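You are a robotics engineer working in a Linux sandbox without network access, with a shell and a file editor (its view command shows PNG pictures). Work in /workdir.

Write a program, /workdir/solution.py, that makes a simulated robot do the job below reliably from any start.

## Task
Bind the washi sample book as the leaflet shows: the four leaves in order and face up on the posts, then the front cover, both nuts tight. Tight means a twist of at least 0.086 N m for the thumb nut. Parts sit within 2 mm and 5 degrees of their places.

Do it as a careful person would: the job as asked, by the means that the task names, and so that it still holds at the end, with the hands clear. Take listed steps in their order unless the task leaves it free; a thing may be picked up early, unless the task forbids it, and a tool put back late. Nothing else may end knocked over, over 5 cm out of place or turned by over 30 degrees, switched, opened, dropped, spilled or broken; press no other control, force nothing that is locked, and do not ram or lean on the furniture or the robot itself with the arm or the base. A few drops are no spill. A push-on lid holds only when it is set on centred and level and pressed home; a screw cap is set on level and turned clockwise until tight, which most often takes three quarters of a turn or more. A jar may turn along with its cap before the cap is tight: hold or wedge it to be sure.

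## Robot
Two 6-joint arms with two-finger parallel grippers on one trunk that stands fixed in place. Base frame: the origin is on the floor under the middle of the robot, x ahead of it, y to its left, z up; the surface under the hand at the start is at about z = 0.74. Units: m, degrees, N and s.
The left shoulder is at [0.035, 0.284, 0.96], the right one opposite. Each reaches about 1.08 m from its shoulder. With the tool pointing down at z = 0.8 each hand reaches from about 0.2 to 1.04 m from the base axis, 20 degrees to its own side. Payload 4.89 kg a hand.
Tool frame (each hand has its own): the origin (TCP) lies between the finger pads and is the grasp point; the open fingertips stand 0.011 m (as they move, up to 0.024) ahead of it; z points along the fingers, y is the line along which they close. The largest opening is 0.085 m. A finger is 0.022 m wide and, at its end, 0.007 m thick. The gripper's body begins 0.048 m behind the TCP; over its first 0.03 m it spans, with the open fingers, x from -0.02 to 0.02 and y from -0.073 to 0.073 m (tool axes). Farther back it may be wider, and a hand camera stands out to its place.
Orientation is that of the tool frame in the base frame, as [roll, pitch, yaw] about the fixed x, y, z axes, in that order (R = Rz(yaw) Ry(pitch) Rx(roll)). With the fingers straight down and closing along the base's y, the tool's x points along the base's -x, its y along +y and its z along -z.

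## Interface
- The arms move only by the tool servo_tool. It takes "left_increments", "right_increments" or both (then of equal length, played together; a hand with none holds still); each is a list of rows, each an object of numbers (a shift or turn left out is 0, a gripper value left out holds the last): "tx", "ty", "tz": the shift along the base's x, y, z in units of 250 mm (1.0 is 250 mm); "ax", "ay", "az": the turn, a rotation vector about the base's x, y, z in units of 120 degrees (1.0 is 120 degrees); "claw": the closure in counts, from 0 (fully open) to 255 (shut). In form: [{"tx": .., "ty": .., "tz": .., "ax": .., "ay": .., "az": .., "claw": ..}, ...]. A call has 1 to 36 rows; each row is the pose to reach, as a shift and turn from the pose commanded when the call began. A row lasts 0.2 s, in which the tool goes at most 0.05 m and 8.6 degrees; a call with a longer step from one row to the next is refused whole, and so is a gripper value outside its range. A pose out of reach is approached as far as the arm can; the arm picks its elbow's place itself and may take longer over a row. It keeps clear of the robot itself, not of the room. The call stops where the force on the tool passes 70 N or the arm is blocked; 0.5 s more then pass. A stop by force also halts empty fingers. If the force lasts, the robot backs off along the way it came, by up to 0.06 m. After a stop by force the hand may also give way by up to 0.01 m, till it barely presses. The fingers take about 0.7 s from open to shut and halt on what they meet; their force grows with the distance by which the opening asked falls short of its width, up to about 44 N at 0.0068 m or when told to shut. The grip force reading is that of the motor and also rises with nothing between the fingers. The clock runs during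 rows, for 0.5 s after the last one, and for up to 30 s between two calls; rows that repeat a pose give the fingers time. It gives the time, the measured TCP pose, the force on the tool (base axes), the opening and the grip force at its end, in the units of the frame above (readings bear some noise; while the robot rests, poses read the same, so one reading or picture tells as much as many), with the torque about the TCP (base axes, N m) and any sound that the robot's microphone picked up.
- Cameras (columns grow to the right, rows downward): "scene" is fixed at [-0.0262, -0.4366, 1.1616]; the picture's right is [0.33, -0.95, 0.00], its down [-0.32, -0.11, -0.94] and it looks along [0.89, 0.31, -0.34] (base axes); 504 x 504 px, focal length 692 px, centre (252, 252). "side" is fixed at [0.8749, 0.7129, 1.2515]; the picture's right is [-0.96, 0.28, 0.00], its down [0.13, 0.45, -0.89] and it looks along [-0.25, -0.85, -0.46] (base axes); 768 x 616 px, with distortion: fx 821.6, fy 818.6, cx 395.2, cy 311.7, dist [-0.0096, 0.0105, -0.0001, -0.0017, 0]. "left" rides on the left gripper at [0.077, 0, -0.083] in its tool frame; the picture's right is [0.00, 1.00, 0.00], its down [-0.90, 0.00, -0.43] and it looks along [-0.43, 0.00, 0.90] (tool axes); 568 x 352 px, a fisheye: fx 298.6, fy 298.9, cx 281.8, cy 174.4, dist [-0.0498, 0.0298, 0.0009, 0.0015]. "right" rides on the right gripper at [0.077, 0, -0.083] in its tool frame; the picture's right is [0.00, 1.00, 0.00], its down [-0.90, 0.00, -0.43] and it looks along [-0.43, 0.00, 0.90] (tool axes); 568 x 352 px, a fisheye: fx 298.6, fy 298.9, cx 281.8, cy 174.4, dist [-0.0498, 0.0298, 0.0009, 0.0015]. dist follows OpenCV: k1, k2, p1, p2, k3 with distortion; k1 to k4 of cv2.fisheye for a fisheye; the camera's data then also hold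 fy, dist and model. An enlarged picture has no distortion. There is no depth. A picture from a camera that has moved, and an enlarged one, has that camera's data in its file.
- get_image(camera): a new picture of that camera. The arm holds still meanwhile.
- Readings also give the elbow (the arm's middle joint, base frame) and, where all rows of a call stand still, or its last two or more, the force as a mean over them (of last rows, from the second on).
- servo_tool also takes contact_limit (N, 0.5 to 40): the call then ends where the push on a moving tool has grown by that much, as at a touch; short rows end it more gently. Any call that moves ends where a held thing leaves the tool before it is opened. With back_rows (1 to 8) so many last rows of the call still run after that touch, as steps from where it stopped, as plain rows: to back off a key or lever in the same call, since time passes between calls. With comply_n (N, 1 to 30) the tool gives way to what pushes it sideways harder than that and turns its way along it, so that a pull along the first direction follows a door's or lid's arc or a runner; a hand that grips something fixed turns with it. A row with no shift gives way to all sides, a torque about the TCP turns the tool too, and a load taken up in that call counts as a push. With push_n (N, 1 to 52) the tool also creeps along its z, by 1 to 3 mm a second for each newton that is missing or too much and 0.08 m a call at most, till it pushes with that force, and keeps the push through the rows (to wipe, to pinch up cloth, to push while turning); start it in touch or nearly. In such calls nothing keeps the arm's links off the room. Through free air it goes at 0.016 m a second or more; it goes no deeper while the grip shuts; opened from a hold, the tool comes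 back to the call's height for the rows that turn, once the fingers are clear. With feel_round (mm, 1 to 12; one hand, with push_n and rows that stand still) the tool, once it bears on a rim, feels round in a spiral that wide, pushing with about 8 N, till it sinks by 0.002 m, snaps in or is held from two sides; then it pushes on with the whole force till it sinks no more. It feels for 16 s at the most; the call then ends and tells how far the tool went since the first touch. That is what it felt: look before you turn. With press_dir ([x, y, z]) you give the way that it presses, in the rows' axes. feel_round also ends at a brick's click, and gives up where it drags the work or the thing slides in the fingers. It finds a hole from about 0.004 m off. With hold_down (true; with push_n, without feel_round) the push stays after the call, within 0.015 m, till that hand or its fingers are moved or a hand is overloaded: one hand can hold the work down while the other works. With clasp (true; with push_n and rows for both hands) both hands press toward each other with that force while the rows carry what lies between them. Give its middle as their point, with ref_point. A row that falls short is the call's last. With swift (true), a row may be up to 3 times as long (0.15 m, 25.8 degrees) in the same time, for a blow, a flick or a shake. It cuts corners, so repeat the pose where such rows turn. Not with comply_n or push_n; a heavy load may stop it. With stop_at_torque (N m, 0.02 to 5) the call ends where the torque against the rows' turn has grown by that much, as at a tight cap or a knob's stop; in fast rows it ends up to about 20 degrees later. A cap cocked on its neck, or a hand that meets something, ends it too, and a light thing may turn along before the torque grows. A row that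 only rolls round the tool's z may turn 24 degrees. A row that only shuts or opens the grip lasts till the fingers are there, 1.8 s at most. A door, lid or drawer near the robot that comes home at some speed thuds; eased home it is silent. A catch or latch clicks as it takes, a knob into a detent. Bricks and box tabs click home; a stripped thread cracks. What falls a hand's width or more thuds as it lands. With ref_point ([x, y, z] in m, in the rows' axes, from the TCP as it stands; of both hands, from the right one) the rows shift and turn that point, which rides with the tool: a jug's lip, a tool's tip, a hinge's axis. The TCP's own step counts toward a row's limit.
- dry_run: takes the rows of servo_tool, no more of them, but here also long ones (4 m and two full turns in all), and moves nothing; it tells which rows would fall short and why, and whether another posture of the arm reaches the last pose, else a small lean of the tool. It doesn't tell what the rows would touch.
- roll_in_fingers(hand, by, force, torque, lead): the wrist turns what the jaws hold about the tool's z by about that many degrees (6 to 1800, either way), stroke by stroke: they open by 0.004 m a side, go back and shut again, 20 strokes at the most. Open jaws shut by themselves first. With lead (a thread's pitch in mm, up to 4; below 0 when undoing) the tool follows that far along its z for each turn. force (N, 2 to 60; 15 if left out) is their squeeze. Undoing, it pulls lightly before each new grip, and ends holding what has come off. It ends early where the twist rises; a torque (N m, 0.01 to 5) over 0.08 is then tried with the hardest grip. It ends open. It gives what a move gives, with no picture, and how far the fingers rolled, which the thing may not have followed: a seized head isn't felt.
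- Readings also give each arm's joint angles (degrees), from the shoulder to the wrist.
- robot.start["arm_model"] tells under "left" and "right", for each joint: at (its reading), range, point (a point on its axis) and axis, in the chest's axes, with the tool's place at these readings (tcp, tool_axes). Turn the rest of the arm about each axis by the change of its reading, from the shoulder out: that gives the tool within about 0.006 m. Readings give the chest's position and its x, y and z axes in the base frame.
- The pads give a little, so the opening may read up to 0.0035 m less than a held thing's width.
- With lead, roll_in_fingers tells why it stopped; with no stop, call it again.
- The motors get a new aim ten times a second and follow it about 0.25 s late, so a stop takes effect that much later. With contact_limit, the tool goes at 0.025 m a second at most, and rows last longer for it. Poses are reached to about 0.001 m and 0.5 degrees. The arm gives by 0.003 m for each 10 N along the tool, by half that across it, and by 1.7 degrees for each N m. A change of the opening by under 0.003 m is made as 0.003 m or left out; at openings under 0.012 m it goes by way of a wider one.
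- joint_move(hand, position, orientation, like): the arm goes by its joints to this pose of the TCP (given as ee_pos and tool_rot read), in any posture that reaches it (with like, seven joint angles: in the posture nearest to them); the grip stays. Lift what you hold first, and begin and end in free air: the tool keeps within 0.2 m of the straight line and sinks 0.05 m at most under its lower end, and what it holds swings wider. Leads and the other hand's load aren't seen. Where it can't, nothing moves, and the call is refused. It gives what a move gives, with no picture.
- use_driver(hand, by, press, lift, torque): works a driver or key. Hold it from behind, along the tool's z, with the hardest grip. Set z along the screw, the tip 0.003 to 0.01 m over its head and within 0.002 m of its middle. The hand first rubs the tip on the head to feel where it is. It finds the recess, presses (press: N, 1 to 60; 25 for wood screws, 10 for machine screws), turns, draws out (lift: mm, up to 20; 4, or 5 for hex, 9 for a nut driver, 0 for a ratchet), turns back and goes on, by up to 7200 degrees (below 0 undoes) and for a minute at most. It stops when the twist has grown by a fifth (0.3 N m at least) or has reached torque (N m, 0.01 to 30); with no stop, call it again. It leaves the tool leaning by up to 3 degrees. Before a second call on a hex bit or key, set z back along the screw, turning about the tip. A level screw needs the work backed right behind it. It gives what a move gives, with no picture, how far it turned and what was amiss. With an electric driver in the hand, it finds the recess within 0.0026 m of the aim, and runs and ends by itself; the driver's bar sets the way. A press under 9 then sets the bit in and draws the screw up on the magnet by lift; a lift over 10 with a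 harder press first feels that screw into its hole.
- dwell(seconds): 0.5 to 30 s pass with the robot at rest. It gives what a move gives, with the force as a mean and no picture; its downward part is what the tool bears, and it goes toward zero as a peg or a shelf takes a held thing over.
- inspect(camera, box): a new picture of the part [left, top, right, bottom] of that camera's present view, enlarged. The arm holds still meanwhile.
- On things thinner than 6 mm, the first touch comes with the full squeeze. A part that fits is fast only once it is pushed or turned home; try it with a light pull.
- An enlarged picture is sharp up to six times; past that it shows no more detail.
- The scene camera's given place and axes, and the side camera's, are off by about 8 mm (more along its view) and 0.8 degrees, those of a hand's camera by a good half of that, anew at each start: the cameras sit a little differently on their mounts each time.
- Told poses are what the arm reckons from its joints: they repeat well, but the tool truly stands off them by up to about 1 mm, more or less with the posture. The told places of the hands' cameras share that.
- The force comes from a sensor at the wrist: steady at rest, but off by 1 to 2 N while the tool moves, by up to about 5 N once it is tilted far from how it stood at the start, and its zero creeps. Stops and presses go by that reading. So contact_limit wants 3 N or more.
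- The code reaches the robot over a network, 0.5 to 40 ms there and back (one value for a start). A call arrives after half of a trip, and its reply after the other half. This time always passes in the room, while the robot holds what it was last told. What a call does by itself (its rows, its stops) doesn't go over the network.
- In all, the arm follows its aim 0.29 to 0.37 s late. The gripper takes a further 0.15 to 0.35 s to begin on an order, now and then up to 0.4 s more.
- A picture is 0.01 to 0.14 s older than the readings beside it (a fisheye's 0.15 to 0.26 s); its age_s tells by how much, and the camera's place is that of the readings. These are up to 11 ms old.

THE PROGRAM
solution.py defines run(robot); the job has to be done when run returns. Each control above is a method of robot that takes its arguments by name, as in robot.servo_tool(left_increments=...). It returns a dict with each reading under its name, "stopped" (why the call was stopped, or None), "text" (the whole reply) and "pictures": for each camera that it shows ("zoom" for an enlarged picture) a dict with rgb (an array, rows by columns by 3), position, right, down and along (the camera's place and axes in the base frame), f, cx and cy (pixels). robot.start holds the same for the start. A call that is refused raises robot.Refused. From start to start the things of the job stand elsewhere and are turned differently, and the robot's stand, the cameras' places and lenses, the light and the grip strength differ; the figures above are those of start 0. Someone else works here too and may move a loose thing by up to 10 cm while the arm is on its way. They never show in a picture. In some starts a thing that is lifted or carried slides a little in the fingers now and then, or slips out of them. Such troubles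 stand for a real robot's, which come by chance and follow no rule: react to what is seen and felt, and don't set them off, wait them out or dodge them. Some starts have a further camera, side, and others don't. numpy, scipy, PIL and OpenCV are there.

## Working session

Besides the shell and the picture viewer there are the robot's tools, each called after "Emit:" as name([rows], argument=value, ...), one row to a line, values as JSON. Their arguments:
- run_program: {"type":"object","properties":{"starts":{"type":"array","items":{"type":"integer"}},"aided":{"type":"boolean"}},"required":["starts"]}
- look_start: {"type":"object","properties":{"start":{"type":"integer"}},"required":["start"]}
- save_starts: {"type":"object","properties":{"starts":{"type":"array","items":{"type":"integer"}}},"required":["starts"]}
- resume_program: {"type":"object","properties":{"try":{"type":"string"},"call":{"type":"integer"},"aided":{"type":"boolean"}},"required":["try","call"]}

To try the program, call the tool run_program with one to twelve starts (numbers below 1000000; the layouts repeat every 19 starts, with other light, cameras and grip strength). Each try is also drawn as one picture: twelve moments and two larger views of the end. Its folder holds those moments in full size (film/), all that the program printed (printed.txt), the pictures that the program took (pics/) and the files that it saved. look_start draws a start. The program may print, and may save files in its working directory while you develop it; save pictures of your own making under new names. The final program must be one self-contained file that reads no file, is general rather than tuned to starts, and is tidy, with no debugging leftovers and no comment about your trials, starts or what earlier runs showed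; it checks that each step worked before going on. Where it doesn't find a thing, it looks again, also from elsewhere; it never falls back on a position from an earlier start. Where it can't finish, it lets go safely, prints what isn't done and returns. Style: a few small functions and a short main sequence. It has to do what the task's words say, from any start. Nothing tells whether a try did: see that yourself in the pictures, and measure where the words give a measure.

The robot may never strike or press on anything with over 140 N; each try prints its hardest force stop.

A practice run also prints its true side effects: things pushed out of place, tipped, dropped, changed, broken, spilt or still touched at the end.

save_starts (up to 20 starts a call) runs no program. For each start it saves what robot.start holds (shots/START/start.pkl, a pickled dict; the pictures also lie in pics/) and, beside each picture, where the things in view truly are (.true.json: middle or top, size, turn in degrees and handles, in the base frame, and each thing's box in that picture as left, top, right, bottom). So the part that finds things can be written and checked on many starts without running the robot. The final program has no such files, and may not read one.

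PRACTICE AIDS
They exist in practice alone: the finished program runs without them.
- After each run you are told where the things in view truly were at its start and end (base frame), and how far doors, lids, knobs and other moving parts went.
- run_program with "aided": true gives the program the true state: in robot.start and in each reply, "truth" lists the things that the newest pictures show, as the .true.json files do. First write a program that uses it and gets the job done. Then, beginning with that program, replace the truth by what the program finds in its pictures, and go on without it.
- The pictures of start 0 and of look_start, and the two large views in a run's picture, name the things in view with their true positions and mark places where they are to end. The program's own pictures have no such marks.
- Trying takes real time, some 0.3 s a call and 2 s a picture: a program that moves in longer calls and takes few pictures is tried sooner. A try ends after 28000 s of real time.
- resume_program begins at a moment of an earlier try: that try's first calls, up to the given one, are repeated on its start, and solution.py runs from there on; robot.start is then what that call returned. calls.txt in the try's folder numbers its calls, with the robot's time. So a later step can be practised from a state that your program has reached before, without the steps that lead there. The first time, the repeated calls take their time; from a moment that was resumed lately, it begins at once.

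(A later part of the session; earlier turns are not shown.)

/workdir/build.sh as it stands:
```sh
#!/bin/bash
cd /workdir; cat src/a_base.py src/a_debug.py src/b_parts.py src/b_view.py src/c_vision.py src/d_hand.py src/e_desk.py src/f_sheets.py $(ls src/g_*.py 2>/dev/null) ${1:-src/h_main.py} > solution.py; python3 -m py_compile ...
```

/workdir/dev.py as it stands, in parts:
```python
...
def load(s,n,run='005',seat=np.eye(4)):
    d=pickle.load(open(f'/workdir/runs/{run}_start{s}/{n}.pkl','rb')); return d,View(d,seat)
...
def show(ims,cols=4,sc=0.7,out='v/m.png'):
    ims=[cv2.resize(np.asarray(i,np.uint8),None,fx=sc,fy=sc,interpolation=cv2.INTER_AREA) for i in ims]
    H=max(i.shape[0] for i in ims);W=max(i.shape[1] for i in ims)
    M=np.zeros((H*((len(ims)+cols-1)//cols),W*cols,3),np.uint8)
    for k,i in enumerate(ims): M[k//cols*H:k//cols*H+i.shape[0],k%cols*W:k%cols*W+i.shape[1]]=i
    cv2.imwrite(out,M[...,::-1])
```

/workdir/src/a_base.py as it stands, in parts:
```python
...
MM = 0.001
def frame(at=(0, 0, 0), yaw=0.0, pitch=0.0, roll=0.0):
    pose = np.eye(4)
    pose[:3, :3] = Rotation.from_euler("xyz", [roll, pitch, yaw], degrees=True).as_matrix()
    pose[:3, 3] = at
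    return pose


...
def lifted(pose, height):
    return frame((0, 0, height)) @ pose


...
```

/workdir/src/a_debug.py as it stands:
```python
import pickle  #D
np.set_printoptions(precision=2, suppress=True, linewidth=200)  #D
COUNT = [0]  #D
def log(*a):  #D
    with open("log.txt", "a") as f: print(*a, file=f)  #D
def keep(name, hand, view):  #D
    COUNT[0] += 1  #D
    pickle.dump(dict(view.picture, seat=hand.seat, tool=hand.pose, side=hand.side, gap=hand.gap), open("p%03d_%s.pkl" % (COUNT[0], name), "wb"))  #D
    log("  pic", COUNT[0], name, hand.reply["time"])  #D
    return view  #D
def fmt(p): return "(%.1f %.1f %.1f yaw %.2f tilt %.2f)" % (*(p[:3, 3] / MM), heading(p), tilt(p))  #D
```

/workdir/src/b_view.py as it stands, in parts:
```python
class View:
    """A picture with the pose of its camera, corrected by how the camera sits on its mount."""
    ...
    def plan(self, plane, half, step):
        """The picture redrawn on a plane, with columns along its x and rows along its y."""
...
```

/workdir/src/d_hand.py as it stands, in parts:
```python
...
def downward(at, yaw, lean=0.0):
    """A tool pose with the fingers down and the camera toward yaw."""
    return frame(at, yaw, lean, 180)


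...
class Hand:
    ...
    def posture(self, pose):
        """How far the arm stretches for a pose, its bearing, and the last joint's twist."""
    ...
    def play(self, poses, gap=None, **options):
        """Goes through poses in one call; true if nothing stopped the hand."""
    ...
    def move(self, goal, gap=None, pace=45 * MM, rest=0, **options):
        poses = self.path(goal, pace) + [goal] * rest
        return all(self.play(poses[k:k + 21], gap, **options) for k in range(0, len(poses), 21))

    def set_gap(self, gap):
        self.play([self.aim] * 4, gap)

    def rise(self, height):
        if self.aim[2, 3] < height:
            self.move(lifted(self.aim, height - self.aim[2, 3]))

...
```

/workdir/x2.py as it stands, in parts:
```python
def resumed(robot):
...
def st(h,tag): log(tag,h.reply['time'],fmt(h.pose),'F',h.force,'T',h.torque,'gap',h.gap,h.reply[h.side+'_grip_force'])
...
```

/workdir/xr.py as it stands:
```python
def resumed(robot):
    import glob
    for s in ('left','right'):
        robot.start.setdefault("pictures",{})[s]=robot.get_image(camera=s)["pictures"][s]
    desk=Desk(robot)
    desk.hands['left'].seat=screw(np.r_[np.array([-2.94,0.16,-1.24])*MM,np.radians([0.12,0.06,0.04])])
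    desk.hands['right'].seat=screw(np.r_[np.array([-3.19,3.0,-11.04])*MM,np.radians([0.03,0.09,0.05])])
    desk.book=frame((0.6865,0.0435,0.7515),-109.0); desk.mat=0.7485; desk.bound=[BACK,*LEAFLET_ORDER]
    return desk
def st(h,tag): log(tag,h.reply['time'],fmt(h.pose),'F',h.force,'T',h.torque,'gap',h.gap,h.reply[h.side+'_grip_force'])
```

```bash
cd /workdir && cat runs/012_start1/log.txt | cut -c1-300
```

```text
grip 475.4 (717.0 80.7 789.8 yaw 7.70 tilt 0.22) F [-0.7  0.   0. ] T [ 0.02 -0.07  0.02] gap 0.0181 29.9
   STOP right 477.9 None off [0.3 0.2 7.8] F [-2.6 -1.3 12.6]
push 477.9 (717.5 81.0 789.5 yaw 7.70 tilt 0.32) F [-2.6 -1.3 12.6] T [-0.06  0.06  0.01] gap 0.0181 29.9
turn 5 479.0 (717.7 81.1 789.2 yaw 3.00 tilt 0.41) F [-2.6 -1.4 12.2] T [-0.03  0.02  0.04] gap 0.0181 29.0
turn 10 480.2 (717.7 81.2 789.0 yaw -2.10 tilt 0.41) F [-0.6 -1.7 12.8] T [ 0.   -0.11  0.  ] gap 0.0181 29.1
turn 15 481.3 (717.9 81.2 788.9 yaw -7.20 tilt 0.28) F [-1.1 -0.1 12.6] T [-0.05  0.01  0.04] gap 0.0181 30.0
turn 20 482.3 (717.9 81.4 788.8 yaw -12.20 tilt 0.20) F [-0.2 -1.6 12.8] T [ 0.03 -0.07  0.03] gap 0.0181 29.6
turn 25 483.4 (718.0 81.3 788.5 yaw -17.20 tilt 0.36) F [-0.2 -1.1 12.7] T [-0.03 -0.06  0.03] gap 0.0181 28.4
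turn 30 484.5 (718.1 81.4 788.5 yaw -21.90 tilt 0.32) F [-1.5 -0.2 13. ] T [ 0.02 -0.02  0.04] gap 0.0181 29.7
turn 35 485.6 (718.1 81.4 788.4 yaw -27.00 tilt 0.20) F [-0.2 -1.7 10.5] T [ 0.05 -0.17  0.04] gap 0.0181 29.6
turn 40 486.7 (718.1 81.4 788.4 yaw -31.90 tilt 0.41) F [-0.6 -0.2 11.2] T [0.02 0.04 0.04] gap 0.0181 29.9
turn 45 487.7 (718.1 81.4 788.3 yaw -37.20 tilt 0.45) F [-0.9 -0.1 11.2] T [ 0.02 -0.02  0.03] gap 0.0181 29.4
turn 50 488.8 (718.2 81.3 788.2 yaw -42.00 tilt 0.41) F [-1.2  0.  10.7] T [-0.03 -0.09  0.04] gap 0.0181 29.2
turn 55 489.9 (718.0 81.4 788.1 yaw -47.00 tilt 0.50) F [ 0.3 -1.5 10.9] T [ 0.02 -0.05  0.04] gap 0.0181 29.5
turn 60 491.0 (718.0 81.5 788.1 yaw -52.10 tilt 0.41) F [-1.2  0.1 11.2] T [-0.01 -0.08  0.03] gap 0.0181 29.6
turn 65 492.1 (718.2 81.5 788.0 yaw -57.10 tilt 0.22) F [-1.2 -0.1 11.1] T [ 0.05 -0.06  0.03] gap 0.0181 29.0
turn 70 493.1 (718.1 81.2 788.0 yaw -62.30 tilt 0.50) F [-0.8  0.  11. ] T [-0.01 -0.05  0.03] gap 0.0181 29.8
turn 75 494.2 (718.1 81.3 788.0 yaw -67.20 tilt 0.54) F [-0.7  0.  11.2] T [ 0.02 -0.01  0.04] gap 0.0181 29.3
turn 80 495.3 (718.1 81.3 787.9 yaw -72.10 tilt 0.45) F [-0.6  0.6 10.9] T [-0.07  0.01  0.05] gap 0.0181 29.3
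turn 85 496.4 (718.2 81.3 787.8 yaw -77.20 tilt 0.36) F [-0.8  0.1 10.2] T [-0.05 -0.08  0.04] gap 0.0181 28.4
turn 90 497.4 (717.9 81.3 787.7 yaw -82.20 tilt 0.64) F [ 0.6 -1.5 11. ] T [ 0.05 -0.02  0.04] gap 0.0181 29.1
turn 95 498.5 (717.9 81.4 787.7 yaw -87.00 tilt 0.58) F [-0.4  0.2 10.5] T [0.   0.03 0.05] gap 0.0181 29.7
turn 100 499.6 (718.0 81.3 787.6 yaw -92.10 tilt 0.64) F [-0.8 -0.1 11.2] T [ 0.04 -0.02  0.04] gap 0.0181 28.6
turn 105 500.7 (717.9 81.2 787.6 yaw -97.00 tilt 0.50) F [-0.4  0.6  8.8] T [ 0.   -0.02  0.05] gap 0.0181 29.3
turn 110 501.8 (717.9 81.1 787.5 yaw -102.20 tilt 0.67) F [-0.6  0.5  8.3] T [-0.02 -0.06  0.04] gap 0.0181 29.2
turn 115 502.9 (717.8 81.2 787.5 yaw -107.10 tilt 0.50) F [ 0.7 -1.2  8.5] T [ 0.08 -0.1   0.03] gap 0.0181 29.0
turn 120 503.9 (717.7 81.2 787.5 yaw -112.10 tilt 0.58) F [-0.3  0.5  8.7] T [ 0.06 -0.04  0.03] gap 0.0181 29.1
turn 125 505.0 (717.6 81.3 787.4 yaw -116.90 tilt 0.72) F [-0.8  0.5  8.5] T [-0.01 -0.07  0.04] gap 0.0181 29.0
turn 130 506.1 (717.7 81.2 787.4 yaw -122.10 tilt 0.45) F [-0.2  0.1  9. ] T [ 0.09 -0.02  0.04] gap 0.0181 28.8
turn 135 507.2 (717.6 81.1 787.3 yaw -126.90 tilt 0.63) F [0.  0.  9.1] T [0.06 0.03 0.04] gap 0.0181 28.8
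turn 140 508.2 (717.6 81.1 787.3 yaw -132.20 tilt 0.54) F [-0.3  0.   8.4] T [ 0.12 -0.06  0.04] gap 0.0181 29.1
turn 145 509.3 (717.6 81.1 787.2 yaw -137.00 tilt 0.80) F [ 0.9 -1.2  8.8] T [ 0.02 -0.03  0.04] gap 0.0181 28.8
turn 150 510.4 (717.6 81.2 787.2 yaw -142.20 tilt 0.70) F [-1.   0.1  8.7] T [ 0.06 -0.11  0.04] gap 0.0181 28.9
turn 155 511.5 (717.6 81.1 787.1 yaw -147.00 tilt 0.90) F [-0.8  0.3  8.7] T [ 0.   -0.05  0.03] gap 0.0181 28.5
turn 160 512.6 (717.6 81.1 787.1 yaw -151.90 tilt 0.61) F [-0.4 -0.1  9.1] T [ 0.14 -0.06  0.04] gap 0.0181 28.8
turn 165 513.6 (717.8 81.3 787.0 yaw -157.30 tilt 0.40) F [-0.8 -2.1  9.6] T [-0.06 -0.07  0.04] gap 0.0175 29.0
turn 170 514.7 (717.7 81.2 786.9 yaw -161.80 tilt 0.70) F [-0.5  0.5  8.6] T [ 0.01 -0.04  0.02] gap 0.0175 28.9
turn 175 516.0 (717.7 81.2 786.8 yaw -167.10 tilt 0.72) F [-1.1  0.4  8.6] T [ 0.03 -0.14  0.02] gap 0.0175 28.9
turn 180 517.1 (717.8 81.2 786.8 yaw -172.10 tilt 0.54) F [-0.2  0.5  8.9] T [ 0.04 -0.05  0.03] gap 0.0175 28.8
turn 185 518.2 (717.6 81.2 786.8 yaw -177.00 tilt 0.95) F [ 0.5 -0.7  8.5] T [-0.08 -0.04  0.04] gap 0.0175 28.7
turn 190 519.2 (717.6 81.2 786.7 yaw 177.70 tilt 0.72) F [-0.5  0.3  9.4] T [ 0.03 -0.01  0.05] gap 0.0175 27.9
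turn 195 520.3 (717.6 81.3 786.7 yaw 173.00 tilt 0.76) F [-0.7  0.9  8.7] T [-0.03 -0.05  0.04] gap 0.0175 28.9
turn 200 521.4 (717.7 81.3 786.6 yaw 167.70 tilt 0.64) F [-0.5  0.9  9.3] T [-0.01 -0.04  0.03] gap 0.0175 28.4
turn 205 522.5 (717.6 81.3 786.6 yaw 163.10 tilt 0.72) F [-0.2  2.   7.1] T [-0.13 -0.09  0.05] gap 0.0175 28.3
turn 210 523.6 (717.7 81.3 786.6 yaw 158.00 tilt 0.71) F [0.8 1.1 6.8] T [-0.12 -0.01  0.06] gap 0.0175 29.2
turn 215 524.6 (717.7 81.3 786.6 yaw 152.80 tilt 0.78) F [0.2 1.1 7.1] T [0.   0.   0.05] gap 0.0175 28.6
turn 220 525.7 (717.7 81.3 786.5 yaw 147.90 tilt 0.64) F [0.2 1.1 7.1] T [ 0.04 -0.05  0.06] gap 0.0175 28.6
turn 225 526.8 (717.7 81.4 786.5 yaw 143.00 tilt 0.64) F [0.5 1.2 7.1] T [0.03 0.03 0.06] gap 0.0175 28.5
turn 230 527.9 (717.8 81.3 786.5 yaw 138.00 tilt 0.64) F [0.2 1.1 6.7] T [ 0.02 -0.03  0.05] gap 0.0175 28.9
turn 235 529.0 (717.8 81.3 786.5 yaw 133.00 tilt 0.64) F [0.4 1.3 7.3] T [ 0.01 -0.01  0.06] gap 0.0175 28.2
turn 240 530.0 (717.8 81.3 786.5 yaw 127.90 tilt 0.72) F [0.7 1.4 6.7] T [0.02 0.04 0.06] gap 0.0175 28.2
turn 245 531.1 (717.8 81.3 786.5 yaw 123.00 tilt 0.72) F [0.8 1.2 7.3] T [0.05 0.07 0.09] gap 0.0175 28.8
turn 250 532.2 (717.8 81.3 786.5 yaw 118.10 tilt 0.72) F [2.2 0.2 7. ] T [-0.04  0.04  0.13] gap 0.0175 28.9
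turn 255 533.3 (717.9 81.1 786.6 yaw 112.90 tilt 0.50) F [ 1.5 -0.8  8.1] T [-0.05 -0.05  0.12] gap 0.0175 28.1
turn 260 534.4 (717.9 81.0 786.6 yaw 108.20 tilt 0.50) F [ 1.8 -0.9  7.5] T [ 0.03 -0.03  0.11] gap 0.0175 28.5
turn 265 535.4 (717.9 80.8 786.6 yaw 102.90 tilt 0.60) F [ 2.5 -0.6  7.3] T [0.   0.07 0.13] gap 0.0173 28.9
turn 270 536.5 (717.9 80.7 786.6 yaw 98.10 tilt 0.51) F [-0.9 -2.8  7.4] T [ 0.01 -0.04  0.17] gap 0.0173 28.5
turn 275 537.6 (717.8 80.5 786.6 yaw 93.10 tilt 0.41) F [-1.5 -3.4  8.7] T [0.01 0.02 0.17] gap 0.0175 28.3
turn 280 538.7 (717.8 80.4 786.6 yaw 88.00 tilt 0.32) F [-1.6 -3.1  8.9] T [-0.03  0.11  0.17] gap 0.0175 29.1
turn 285 539.8 (717.1 81.0 786.7 yaw 83.00 tilt 0.32) F [-2.8 -1.   8.3] T [-0.08  0.06  0.19] gap 0.0175 28.9
turn 290 540.8 (717.0 80.8 786.6 yaw 78.50 tilt 0.14) F [-2.6 -2.1  8.2] T [0.07 0.08 0.19] gap 0.0175 28.3
turn 295 541.9 (716.9 80.8 786.6 yaw 73.20 tilt 0.10) F [-2.6 -1.6  8.5] T [0.02 0.03 0.19] gap 0.0175 28.9
turn 300 543.0 (716.5 80.5 786.2 yaw 68.30 tilt 0.10) F [-3.5 -3.2  8.2] T [0.04 0.06 0.17] gap 0.0181 29.2
   STOP right 544.0 None off [-0.3  -0.2  -7.43] F [-0.8 -0.2 -0.2]
unpush 544.0 (717.2 80.8 789.4 yaw 67.90 tilt 0.10) F [-0.8 -0.2 -0.2] T [ 0.05 -0.13  0.01] gap 0.0181 29.4
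  pic 1 rolled 545.9
```

```bash
cd /workdir && cat xr.py > x2.py; cat >> x2.py <<'E'
def rollto(h,deg,step,lead=0.8*MM,rest=0,**o):
    n=int(np.ceil(abs(deg)/step))
    a=h.aim
    return h.play([a@frame((0,0,lead*deg*min(k,n)/n/360),yaw=deg*min(k,n)/n) for k in range(1,n+1+rest)],**o)
def tr(robot):
    r=robot.inspect(camera='right',box=[200,150,360,310])
    log('      truth',[(t['name'][:5],t['yaw'],t['centre'][2]) for t in r['truth'] if t['name'] in('thumb nut','back cover')])
def run(robot):
    desk=resumed(robot); h=desk.hands['right']
    c=np.array([0.7172,0.0808]); tot=0; z=0.7915
    b=h.posture(h.aim)[1]
    for deg,n in ((200,1),(5,10),(5,10),(5,10),(5,10),(5,10)):
        h.move(downward((*c,z),b+180+(100 if deg>50 else 30)),rest=1)
        h.set_gap(0*MM); st(h,'grip'); a=h.aim
        h.move(lifted(h.aim,-7*MM),pace=3*MM); st(h,'push'); h.aim=lifted(a,-7*MM)
        for k in range(n):
            a=h.aim
            rollto(h,deg,min(deg,20),rest=1,lead=0); tot+=deg; st(h,'turn %d'%tot); h.aim=a@frame(yaw=deg)
            t=h.reply['text']
            if 'sound' in t or 'heard' in t or 'crack' in t: log(t[-300:])
            if k%2==0 or k==n-1: tr(robot)
        h.move(lifted(h.aim,7*MM)); st(h,'unpush')
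        h.set_gap(27*MM); tr(robot)
    h.rise(0.85)
E
./build.sh x2.py
```

```text
662 solution.py
```

Emit:
resume_program(try="011_start1", call=221, aided=true)

```text
start 1: the program ran to its end; ended at 587 s after 122 calls; force stops 0; side effects: none; picture: runs/013_start1/film.png
truly, at the start (base frame, m): back cover middle [0.682, 0.044, 0.758], turned -109.0 degrees; blue sample leaf middle [0.857, 0.178, 0.763], turned -133.0 degrees; green sample leaf middle [0.612, -0.186, 0.763], turned -138.0 degrees; yellow sample leaf middle [0.92, 0.114, 0.763], turned -137.0 degrees; pink sample leaf middle [0.793, 0.241, 0.763], turned -132.0 degrees; front cover middle [0.552, -0.125, 0.763], turned -133.0 degrees; thumb nut middle [0.502, -0.029, 0.753], turned -131.0 degrees; thumb nut middle [0.459, -0.086, 0.753], turned -31.0 degrees; sample book leaflet middle [0.832, -0.239, 0.873], turned -135.0 degrees; short leaf rest middle [0.583, -0.157, 0.755], turned -135.0 degrees; long leaf rest middle [0.86, 0.175, 0.755], turned -135.0 degrees; black work mat middle [0.679, 0.051, 0.744], turned -135.0 degrees
truly, at the end (base frame, m): back cover middle [0.677, 0.052, 0.758], turned -119.0 degrees; blue sample leaf middle [0.677, 0.053, 0.752], turned -119.0 degrees; green sample leaf middle [0.677, 0.052, 0.754], turned -119.0 degrees; yellow sample leaf middle [0.676, 0.053, 0.756], turned -119.0 degrees; pink sample leaf middle [0.677, 0.053, 0.758], turned -119.0 degrees; front cover middle [0.68, 0.051, 0.76], turned -119.0 degrees; thumb nut middle [0.716, 0.082, 0.767], turned -160.0 degrees; thumb nut middle [0.459, -0.086, 0.753], turned -31.0 degrees; black work mat middle [0.679, 0.051, 0.744], turned -135.0 degrees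; long leaf rest middle [0.86, 0.175, 0.755], turned -135.0 degrees; short leaf rest middle [0.584, -0.157, 0.755], turned -135.0 degrees; sample book leaflet middle [0.832, -0.239, 0.873], turned -135.0 degrees
```

```bash
cd /workdir && cat runs/013_start1/log.txt | grep -v STOP | cut -c1-200 | sed 's/tilt [0-9.]*//; s/gap.*//' 
```

```text
grip 474.1 (716.9 80.7 791.3 yaw -52.00 ) F [-0.4  0.1 -0.7] T [ 0.   -0.07  0.02] 
push 475.9 (717.3 80.9 791.1 yaw -52.00 ) F [-3.1 -1.6 12.4] T [-0.08  0.06  0.01] 
turn 200 478.8 (717.6 81.4 790.4 yaw 107.80 ) F [-1.  -0.3 10.9] T [ 0.02 -0.03  0.03] 
      truth [('back ', -112.0, 0.758), ('thumb', -42.0, 0.767), ('thumb', -31.0, 0.753)]
unpush 479.7 (716.8 80.8 791.1 yaw 107.80 ) F [-0.5 -0.4 -0.3] T [ 0.07 -0.09  0.02] 
      truth [('back ', -113.0, 0.758), ('thumb', -42.0, 0.767), ('thumb', -31.0, 0.753)]
grip 488.2 (716.8 80.7 791.2 yaw -122.20 ) F [-0.2  0.1  0.1] T [-0.01 -0.02  0.04] 
push 490.1 (717.1 80.8 791.0 yaw -122.10 ) F [-2.6 -1.7 11.1] T [0.   0.03 0.04] 
turn 205 491.1 (717.2 80.9 791.1 yaw -127.10 ) F [-3.8 -2.4 11.3] T [ 0.03 -0.03  0.03] 
      truth [('back ', -113.0, 0.758), ('thumb', -47.0, 0.767), ('thumb', -31.0, 0.753)]
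turn 210 492.2 (717.2 80.9 791.1 yaw -132.30 ) F [-3.8 -2.1 11.3] T [-0.06  0.    0.04] 
turn 215 493.3 (717.1 80.9 791.1 yaw -136.90 ) F [-3.7 -2.3 11.8] T [-0.04  0.02  0.03] 
      truth [('back ', -113.0, 0.758), ('thumb', -57.0, 0.767), ('thumb', -31.0, 0.753)]
turn 220 494.4 (717.1 80.9 791.0 yaw -142.00 ) F [-3.6 -2.2 11.2] T [-0.05  0.07  0.04] 
turn 225 495.5 (717.2 81.0 791.0 yaw -147.30 ) F [-3.4 -2.  11.2] T [-0.05  0.04  0.04] 
      truth [('back ', -113.0, 0.758), ('thumb', -67.0, 0.767), ('thumb', -31.0, 0.753)]
turn 230 496.6 (717.1 81.0 791.0 yaw -152.00 ) F [-3.8 -1.8 11.2] T [-0.09  0.02  0.03] 
turn 235 497.7 (717.1 81.0 791.0 yaw -157.00 ) F [-4.  -1.9 10.8] T [-0.08 -0.01  0.03] 
      truth [('back ', -113.0, 0.758), ('thumb', -77.0, 0.767), ('thumb', -31.0, 0.753)]
turn 240 498.8 (717.2 81.1 790.9 yaw -162.20 ) F [-4.  -2.1 11.3] T [-0.02 -0.02  0.04] 
turn 245 499.9 (717.2 81.1 790.9 yaw -167.00 ) F [-3.3 -2.4 11.2] T [0.03 0.11 0.03] 
      truth [('back ', -112.0, 0.758), ('thumb', -87.0, 0.767), ('thumb', -31.0, 0.753)]
turn 250 501.0 (717.2 81.1 790.9 yaw -171.80 ) F [-3.7 -2.  11.9] T [-0.06  0.06  0.04] 
      truth [('back ', -112.0, 0.758), ('thumb', -92.0, 0.767), ('thumb', -31.0, 0.753)]
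unpush 501.9 (717.2 81.1 791.2 yaw -171.90 ) F [-0.5 -0.2  0.2] T [ 0.05 -0.08  0.02] 
      truth [('back ', -113.0, 0.758), ('thumb', -93.0, 0.767), ('thumb', -31.0, 0.753)]
grip 508.6 (717.2 80.9 792.0 yaw -122.20 ) F [-0.7 -0.3 -0.8] T [ 0.06 -0.08  0.02] 
push 510.4 (717.2 80.9 792.0 yaw -122.20 ) F [-3.9 -2.7 12.6] T [0.   0.06 0.02] 
turn 255 511.5 (717.1 80.9 791.9 yaw -127.10 ) F [-4.7 -2.3 13.3] T [-0.04 -0.05  0.02] 
      truth [('back ', -113.0, 0.758), ('thumb', -98.0, 0.767), ('thumb', -31.0, 0.753)]
turn 260 512.6 (717.1 80.9 791.9 yaw -132.10 ) F [-4.3 -3.1 13.6] T [0.04 0.04 0.04] 
turn 265 513.7 (717.2 80.9 791.8 yaw -137.30 ) F [-4.  -2.5 13.8] T [-0.05  0.    0.05] 
      truth [('back ', -113.0, 0.758), ('thumb', -108.0, 0.767), ('thumb', -31.0, 0.753)]
turn 270 514.8 (717.2 80.9 791.8 yaw -141.90 ) F [-3.8 -3.  13. ] T [0.01 0.08 0.05] 
turn 275 515.9 (717.2 81.0 791.8 yaw -146.80 ) F [-4.5 -2.4 13.4] T [-0.07 -0.01  0.08] 
      truth [('back ', -113.0, 0.758), ('thumb', -117.0, 0.767), ('thumb', -31.0, 0.753)]
turn 280 517.0 (717.3 81.1 791.7 yaw -152.10 ) F [-3.7 -2.1 13. ] T [-0.05  0.04  0.1 ] 
turn 285 518.0 (717.5 81.1 790.9 yaw -156.90 ) F [-3.2 -1.4 12.3] T [-0.08 -0.02  0.07] 
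      truth [('back ', -113.0, 0.758), ('thumb', -122.0, 0.767), ('thumb', -31.0, 0.753)]
turn 290 519.1 (717.5 81.0 790.5 yaw -162.00 ) F [-0.9 -0.1 10.3] T [ 0.01 -0.03  0.07] 
turn 295 520.3 (717.6 81.0 790.0 yaw -167.20 ) F [ 0.4 -1.6  9.1] T [-0.03 -0.15  0.  ] 
      truth [('back ', -113.0, 0.758), ('thumb', -124.0, 0.767), ('thumb', -31.0, 0.753)]
turn 300 521.4 (717.7 81.1 789.7 yaw -172.30 ) F [-0.2 -1.8  8.9] T [ 0.04 -0.14  0.03] 
      truth [('back ', -113.0, 0.758), ('thumb', -128.0, 0.767), ('thumb', -31.0, 0.753)]
unpush 522.3 (716.1 81.2 791.1 yaw -172.20 ) F [-0.9  0.1  0.1] T [ 0.02 -0.14  0.02] 
      truth [('back ', -113.0, 0.758), ('thumb', -128.0, 0.767), ('thumb', -31.0, 0.753)]
grip 529.2 (717.0 80.9 791.5 yaw -122.20 ) F [-0.6  0.   0.1] T [ 0.03 -0.05  0.01] 
push 531.1 (717.0 80.9 791.5 yaw -122.20 ) F [-4.2 -2.3 13.5] T [-0.05  0.02  0.04] 
turn 305 532.2 (717.0 80.9 791.5 yaw -126.80 ) F [-4.6 -2.1 13.5] T [-0.12 -0.04  0.12] 
      truth [('back ', -113.0, 0.758), ('thumb', -132.0, 0.767), ('thumb', -31.0, 0.753)]
turn 310 533.3 (717.2 81.1 791.0 yaw -132.10 ) F [-3.9 -1.8 12.8] T [-0.03 -0.06  0.13] 
turn 315 534.3 (717.6 81.2 790.3 yaw -136.90 ) F [-2.  -0.5 10.9] T [ 0.05 -0.11  0.08] 
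      truth [('back ', -113.0, 0.758), ('thumb', -134.0, 0.767), ('thumb', -31.0, 0.753)]
turn 320 535.5 (717.5 81.0 790.0 yaw -142.00 ) F [-0.9 -0.4 10.1] T [ 0.06 -0.01  0.08] 
turn 325 536.5 (717.6 81.0 789.6 yaw -147.10 ) F [-1.   0.1  8.5] T [ 0.06 -0.12  0.1 ] 
      truth [('back ', -113.0, 0.758), ('thumb', -135.0, 0.767), ('thumb', -31.0, 0.753)]
turn 330 537.6 (717.7 80.7 789.1 yaw -152.20 ) F [ 0.7 -1.9  9.7] T [ 0.08 -0.06  0.11] 
turn 335 538.7 (717.7 80.6 789.0 yaw -156.90 ) F [ 0.6 -1.9  8.8] T [-0.03 -0.08  0.15] 
      truth [('back ', -113.0, 0.758), ('thumb', -140.0, 0.767), ('thumb', -31.0, 0.753)]
turn 340 539.8 (717.8 80.6 789.0 yaw -161.80 ) F [ 0.9 -0.9  7.1] T [ 0.02 -0.16  0.16] 
turn 345 540.9 (717.6 80.5 788.9 yaw -166.80 ) F [ 0.5 -1.5  7.4] T [ 0.07 -0.12  0.19] 
      truth [('back ', -113.0, 0.758), ('thumb', -148.0, 0.767), ('thumb', -31.0, 0.753)]
turn 350 542.0 (716.5 82.0 788.9 yaw -171.90 ) F [-1.6  2.1  7.8] T [ 0.01 -0.01  0.17] 
      truth [('back ', -118.0, 0.758), ('thumb', -153.0, 0.767), ('thumb', -31.0, 0.753)]
unpush 542.9 (716.5 80.4 791.3 yaw -172.30 ) F [-0.9 -0.3  0.3] T [ 0.06 -0.14  0.01] 
      truth [('back ', -118.0, 0.758), ('thumb', -153.0, 0.767), ('thumb', -31.0, 0.753)]
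grip 549.6 (716.7 80.6 791.6 yaw -122.10 ) F [-0.7 -0.1 -0.1] T [ 0.01 -0.03  0.03] 
push 551.4 (716.7 80.6 791.6 yaw -122.10 ) F [-3.7 -2.2 13.5] T [-0.07  0.12  0.01] 
turn 355 552.5 (716.8 80.9 790.9 yaw -127.20 ) F [-3.4 -1.3 12.2] T [-0.06  0.01  0.08] 
      truth [('back ', -118.0, 0.758), ('thumb', -153.0, 0.767), ('thumb', -31.0, 0.753)]
turn 360 553.6 (717.0 81.2 790.3 yaw -132.20 ) F [-3.5 -1.3 11.2] T [-0.05 -0.06  0.04] 
turn 365 554.7 (717.2 81.4 789.8 yaw -136.70 ) F [-2.9 -1.7 10.9] T [0.02 0.02 0.11] 
      truth [('back ', -118.0, 0.758), ('thumb', -153.0, 0.767), ('thumb', -31.0, 0.753)]
turn 370 555.8 (717.5 81.1 789.3 yaw -141.80 ) F [-1.1 -0.2  9.2] T [ 0.   -0.08  0.16] 
turn 375 556.9 (717.8 81.3 789.1 yaw -146.80 ) F [-0.7 -0.9  9.8] T [ 0.11 -0.02  0.18] 
      truth [('back ', -118.0, 0.758), ('thumb', -156.0, 0.767), ('thumb', -31.0, 0.753)]
turn 380 558.0 (717.5 81.3 788.8 yaw -151.80 ) F [-1.1  0.   8.5] T [ 0.04 -0.07  0.18] 
turn 385 559.1 (717.4 81.2 788.4 yaw -157.00 ) F [-0.6  0.2  7.7] T [ 0.08 -0.05  0.14] 
      truth [('back ', -118.0, 0.758), ('thumb', -156.0, 0.767), ('thumb', -31.0, 0.753)]
turn 390 560.2 (717.7 81.1 788.0 yaw -162.20 ) F [-2.4 -1.5  8. ] T [ 0.05 -0.01  0.08] 
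turn 395 561.3 (717.6 80.9 787.7 yaw -166.90 ) F [-0.4  0.2  5.8] T [ 0.12 -0.05  0.06] 
      truth [('back ', -118.0, 0.758), ('thumb', -156.0, 0.767), ('thumb', -31.0, 0.753)]
turn 400 562.4 (717.9 80.9 787.5 yaw -172.00 ) F [ 1.5 -0.6  5.7] T [ 0.04 -0.11  0.13] 
      truth [('back ', -118.0, 0.758), ('thumb', -156.0, 0.767), ('thumb', -31.0, 0.753)]
unpush 563.3 (716.4 81.0 791.1 yaw -172.20 ) F [-0.4 -0.8  0. ] T [ 0.13 -0.08  0.  ] 
      truth [('back ', -118.0, 0.758), ('thumb', -157.0, 0.767), ('thumb', -31.0, 0.753)]
grip 570.1 (716.8 81.1 791.2 yaw -122.30 ) F [-0.3 -0.4  0.6] T [0.03 0.   0.02] 
push 572.0 (716.8 81.1 791.2 yaw -122.30 ) F [-4.2 -2.8 14. ] T [-0.01  0.03  0.03] 
turn 405 573.1 (716.9 81.3 790.5 yaw -126.80 ) F [-3.6 -2.2 12.4] T [ 0.01 -0.05  0.11] 
      truth [('back ', -119.0, 0.758), ('thumb', -157.0, 0.767), ('thumb', -31.0, 0.753)]
turn 410 574.2 (717.1 81.5 789.9 yaw -132.00 ) F [-3.3 -1.9 10.8] T [ 0.02 -0.09  0.09] 
turn 415 575.3 (717.3 81.4 789.5 yaw -137.00 ) F [-0.4  0.1  8.2] T [ 0.02 -0.05  0.03] 
      truth [('back ', -119.0, 0.758), ('thumb', -157.0, 0.767), ('thumb', -31.0, 0.753)]
turn 420 576.4 (717.4 81.2 789.1 yaw -141.90 ) F [-0.7 -0.1  9.3] T [ 0.05 -0.09  0.13] 
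turn 425 577.5 (717.4 81.0 788.7 yaw -146.80 ) F [-0.1  0.   7.9] T [0.04 0.   0.21] 
      truth [('back ', -119.0, 0.758), ('thumb', -158.0, 0.767), ('thumb', -31.0, 0.753)]
turn 430 578.5 (717.3 81.1 788.5 yaw -152.00 ) F [-0.7 -0.3  6.7] T [ 0.07 -0.11  0.19] 
turn 435 579.6 (717.5 81.0 788.2 yaw -156.80 ) F [ 0.2 -0.2  7.1] T [ 0.07 -0.08  0.16] 
      truth [('back ', -119.0, 0.758), ('thumb', -159.0, 0.767), ('thumb', -31.0, 0.753)]
turn 440 580.7 (717.7 80.9 787.7 yaw -161.80 ) F [-0.4 -0.2  7.3] T [ 0.03 -0.07  0.12] 
turn 445 581.8 (718.1 81.0 787.5 yaw -167.00 ) F [ 1.8 -0.7  5.7] T [-0.04 -0.08  0.07] 
      truth [('back ', -119.0, 0.758), ('thumb', -160.0, 0.767), ('thumb', -31.0, 0.753)]
turn 450 582.9 (717.6 80.7 787.2 yaw -172.10 ) F [ 1.  -1.4  5.7] T [ 0.   -0.09  0.1 ] 
      truth [('back ', -119.0, 0.758), ('thumb', -160.0, 0.767), ('thumb', -31.0, 0.753)]
unpush 583.8 (716.7 81.6 790.9 yaw -172.20 ) F [-0.1 -0.3  0. ] T [ 0.05 -0.04  0.01] 
      truth [('back ', -119.0, 0.758), ('thumb', -160.0, 0.767), ('thumb', -31.0, 0.753)]
```

```bash
cd /workdir && cat > t4.py <<'E'
from dev import *
def L(f):
    d=pickle.load(open(glob.glob(f'runs/{f}*.pkl')[0],'rb')); return d,View(d,d['seat'])
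post=np.array([716.63,81.04,769.77])*MM
ims=[]
for n in ('p005','p006'):
    d,v=L('008_start1/'+n)
    ims.append(v.plan(frame(post,161),8*MM,0.025*MM))
# side plane
d,v=L('008_start1/p006'); ims.append(v.plan(frame(post,161)@frame((0,0,-.003),0,90),8*MM,0.025*MM))
d,v=L('008_start1/p001'); ims.append(v.plan(frame((.5026,-.0287,.7595)),12*MM,0.0375*MM))
d,v=L('008_start1/p002'); ims.append(v.plan(frame((.5026,-.0287,.7595)),12*MM,0.0375*MM))
d,v=L('008_start1/p006'); ims.append(v.plan(d['tool']@frame((0,0,.0159)),12*MM,0.0375*MM))
for i,st in zip(ims,[.025]*3+[.0375]*3):
    n=len(i)
    for k in range(-12,13):
        p=int(round(n//2+k/st))
        cv2.line(i,(p,0),(p,8),(255,0,0),1); cv2.line(i,(0,p),(8,p),(255,0,0),1)
        cv2.line(i,(p,n//2-3),(p,n//2+3),(0,0,255),1); cv2.line(i,(n//2-3,p),(n//2+3,p),(0,0,255),1)
show(ims,3,1)
E
python3 t4.py
```

```text
(no output)
```

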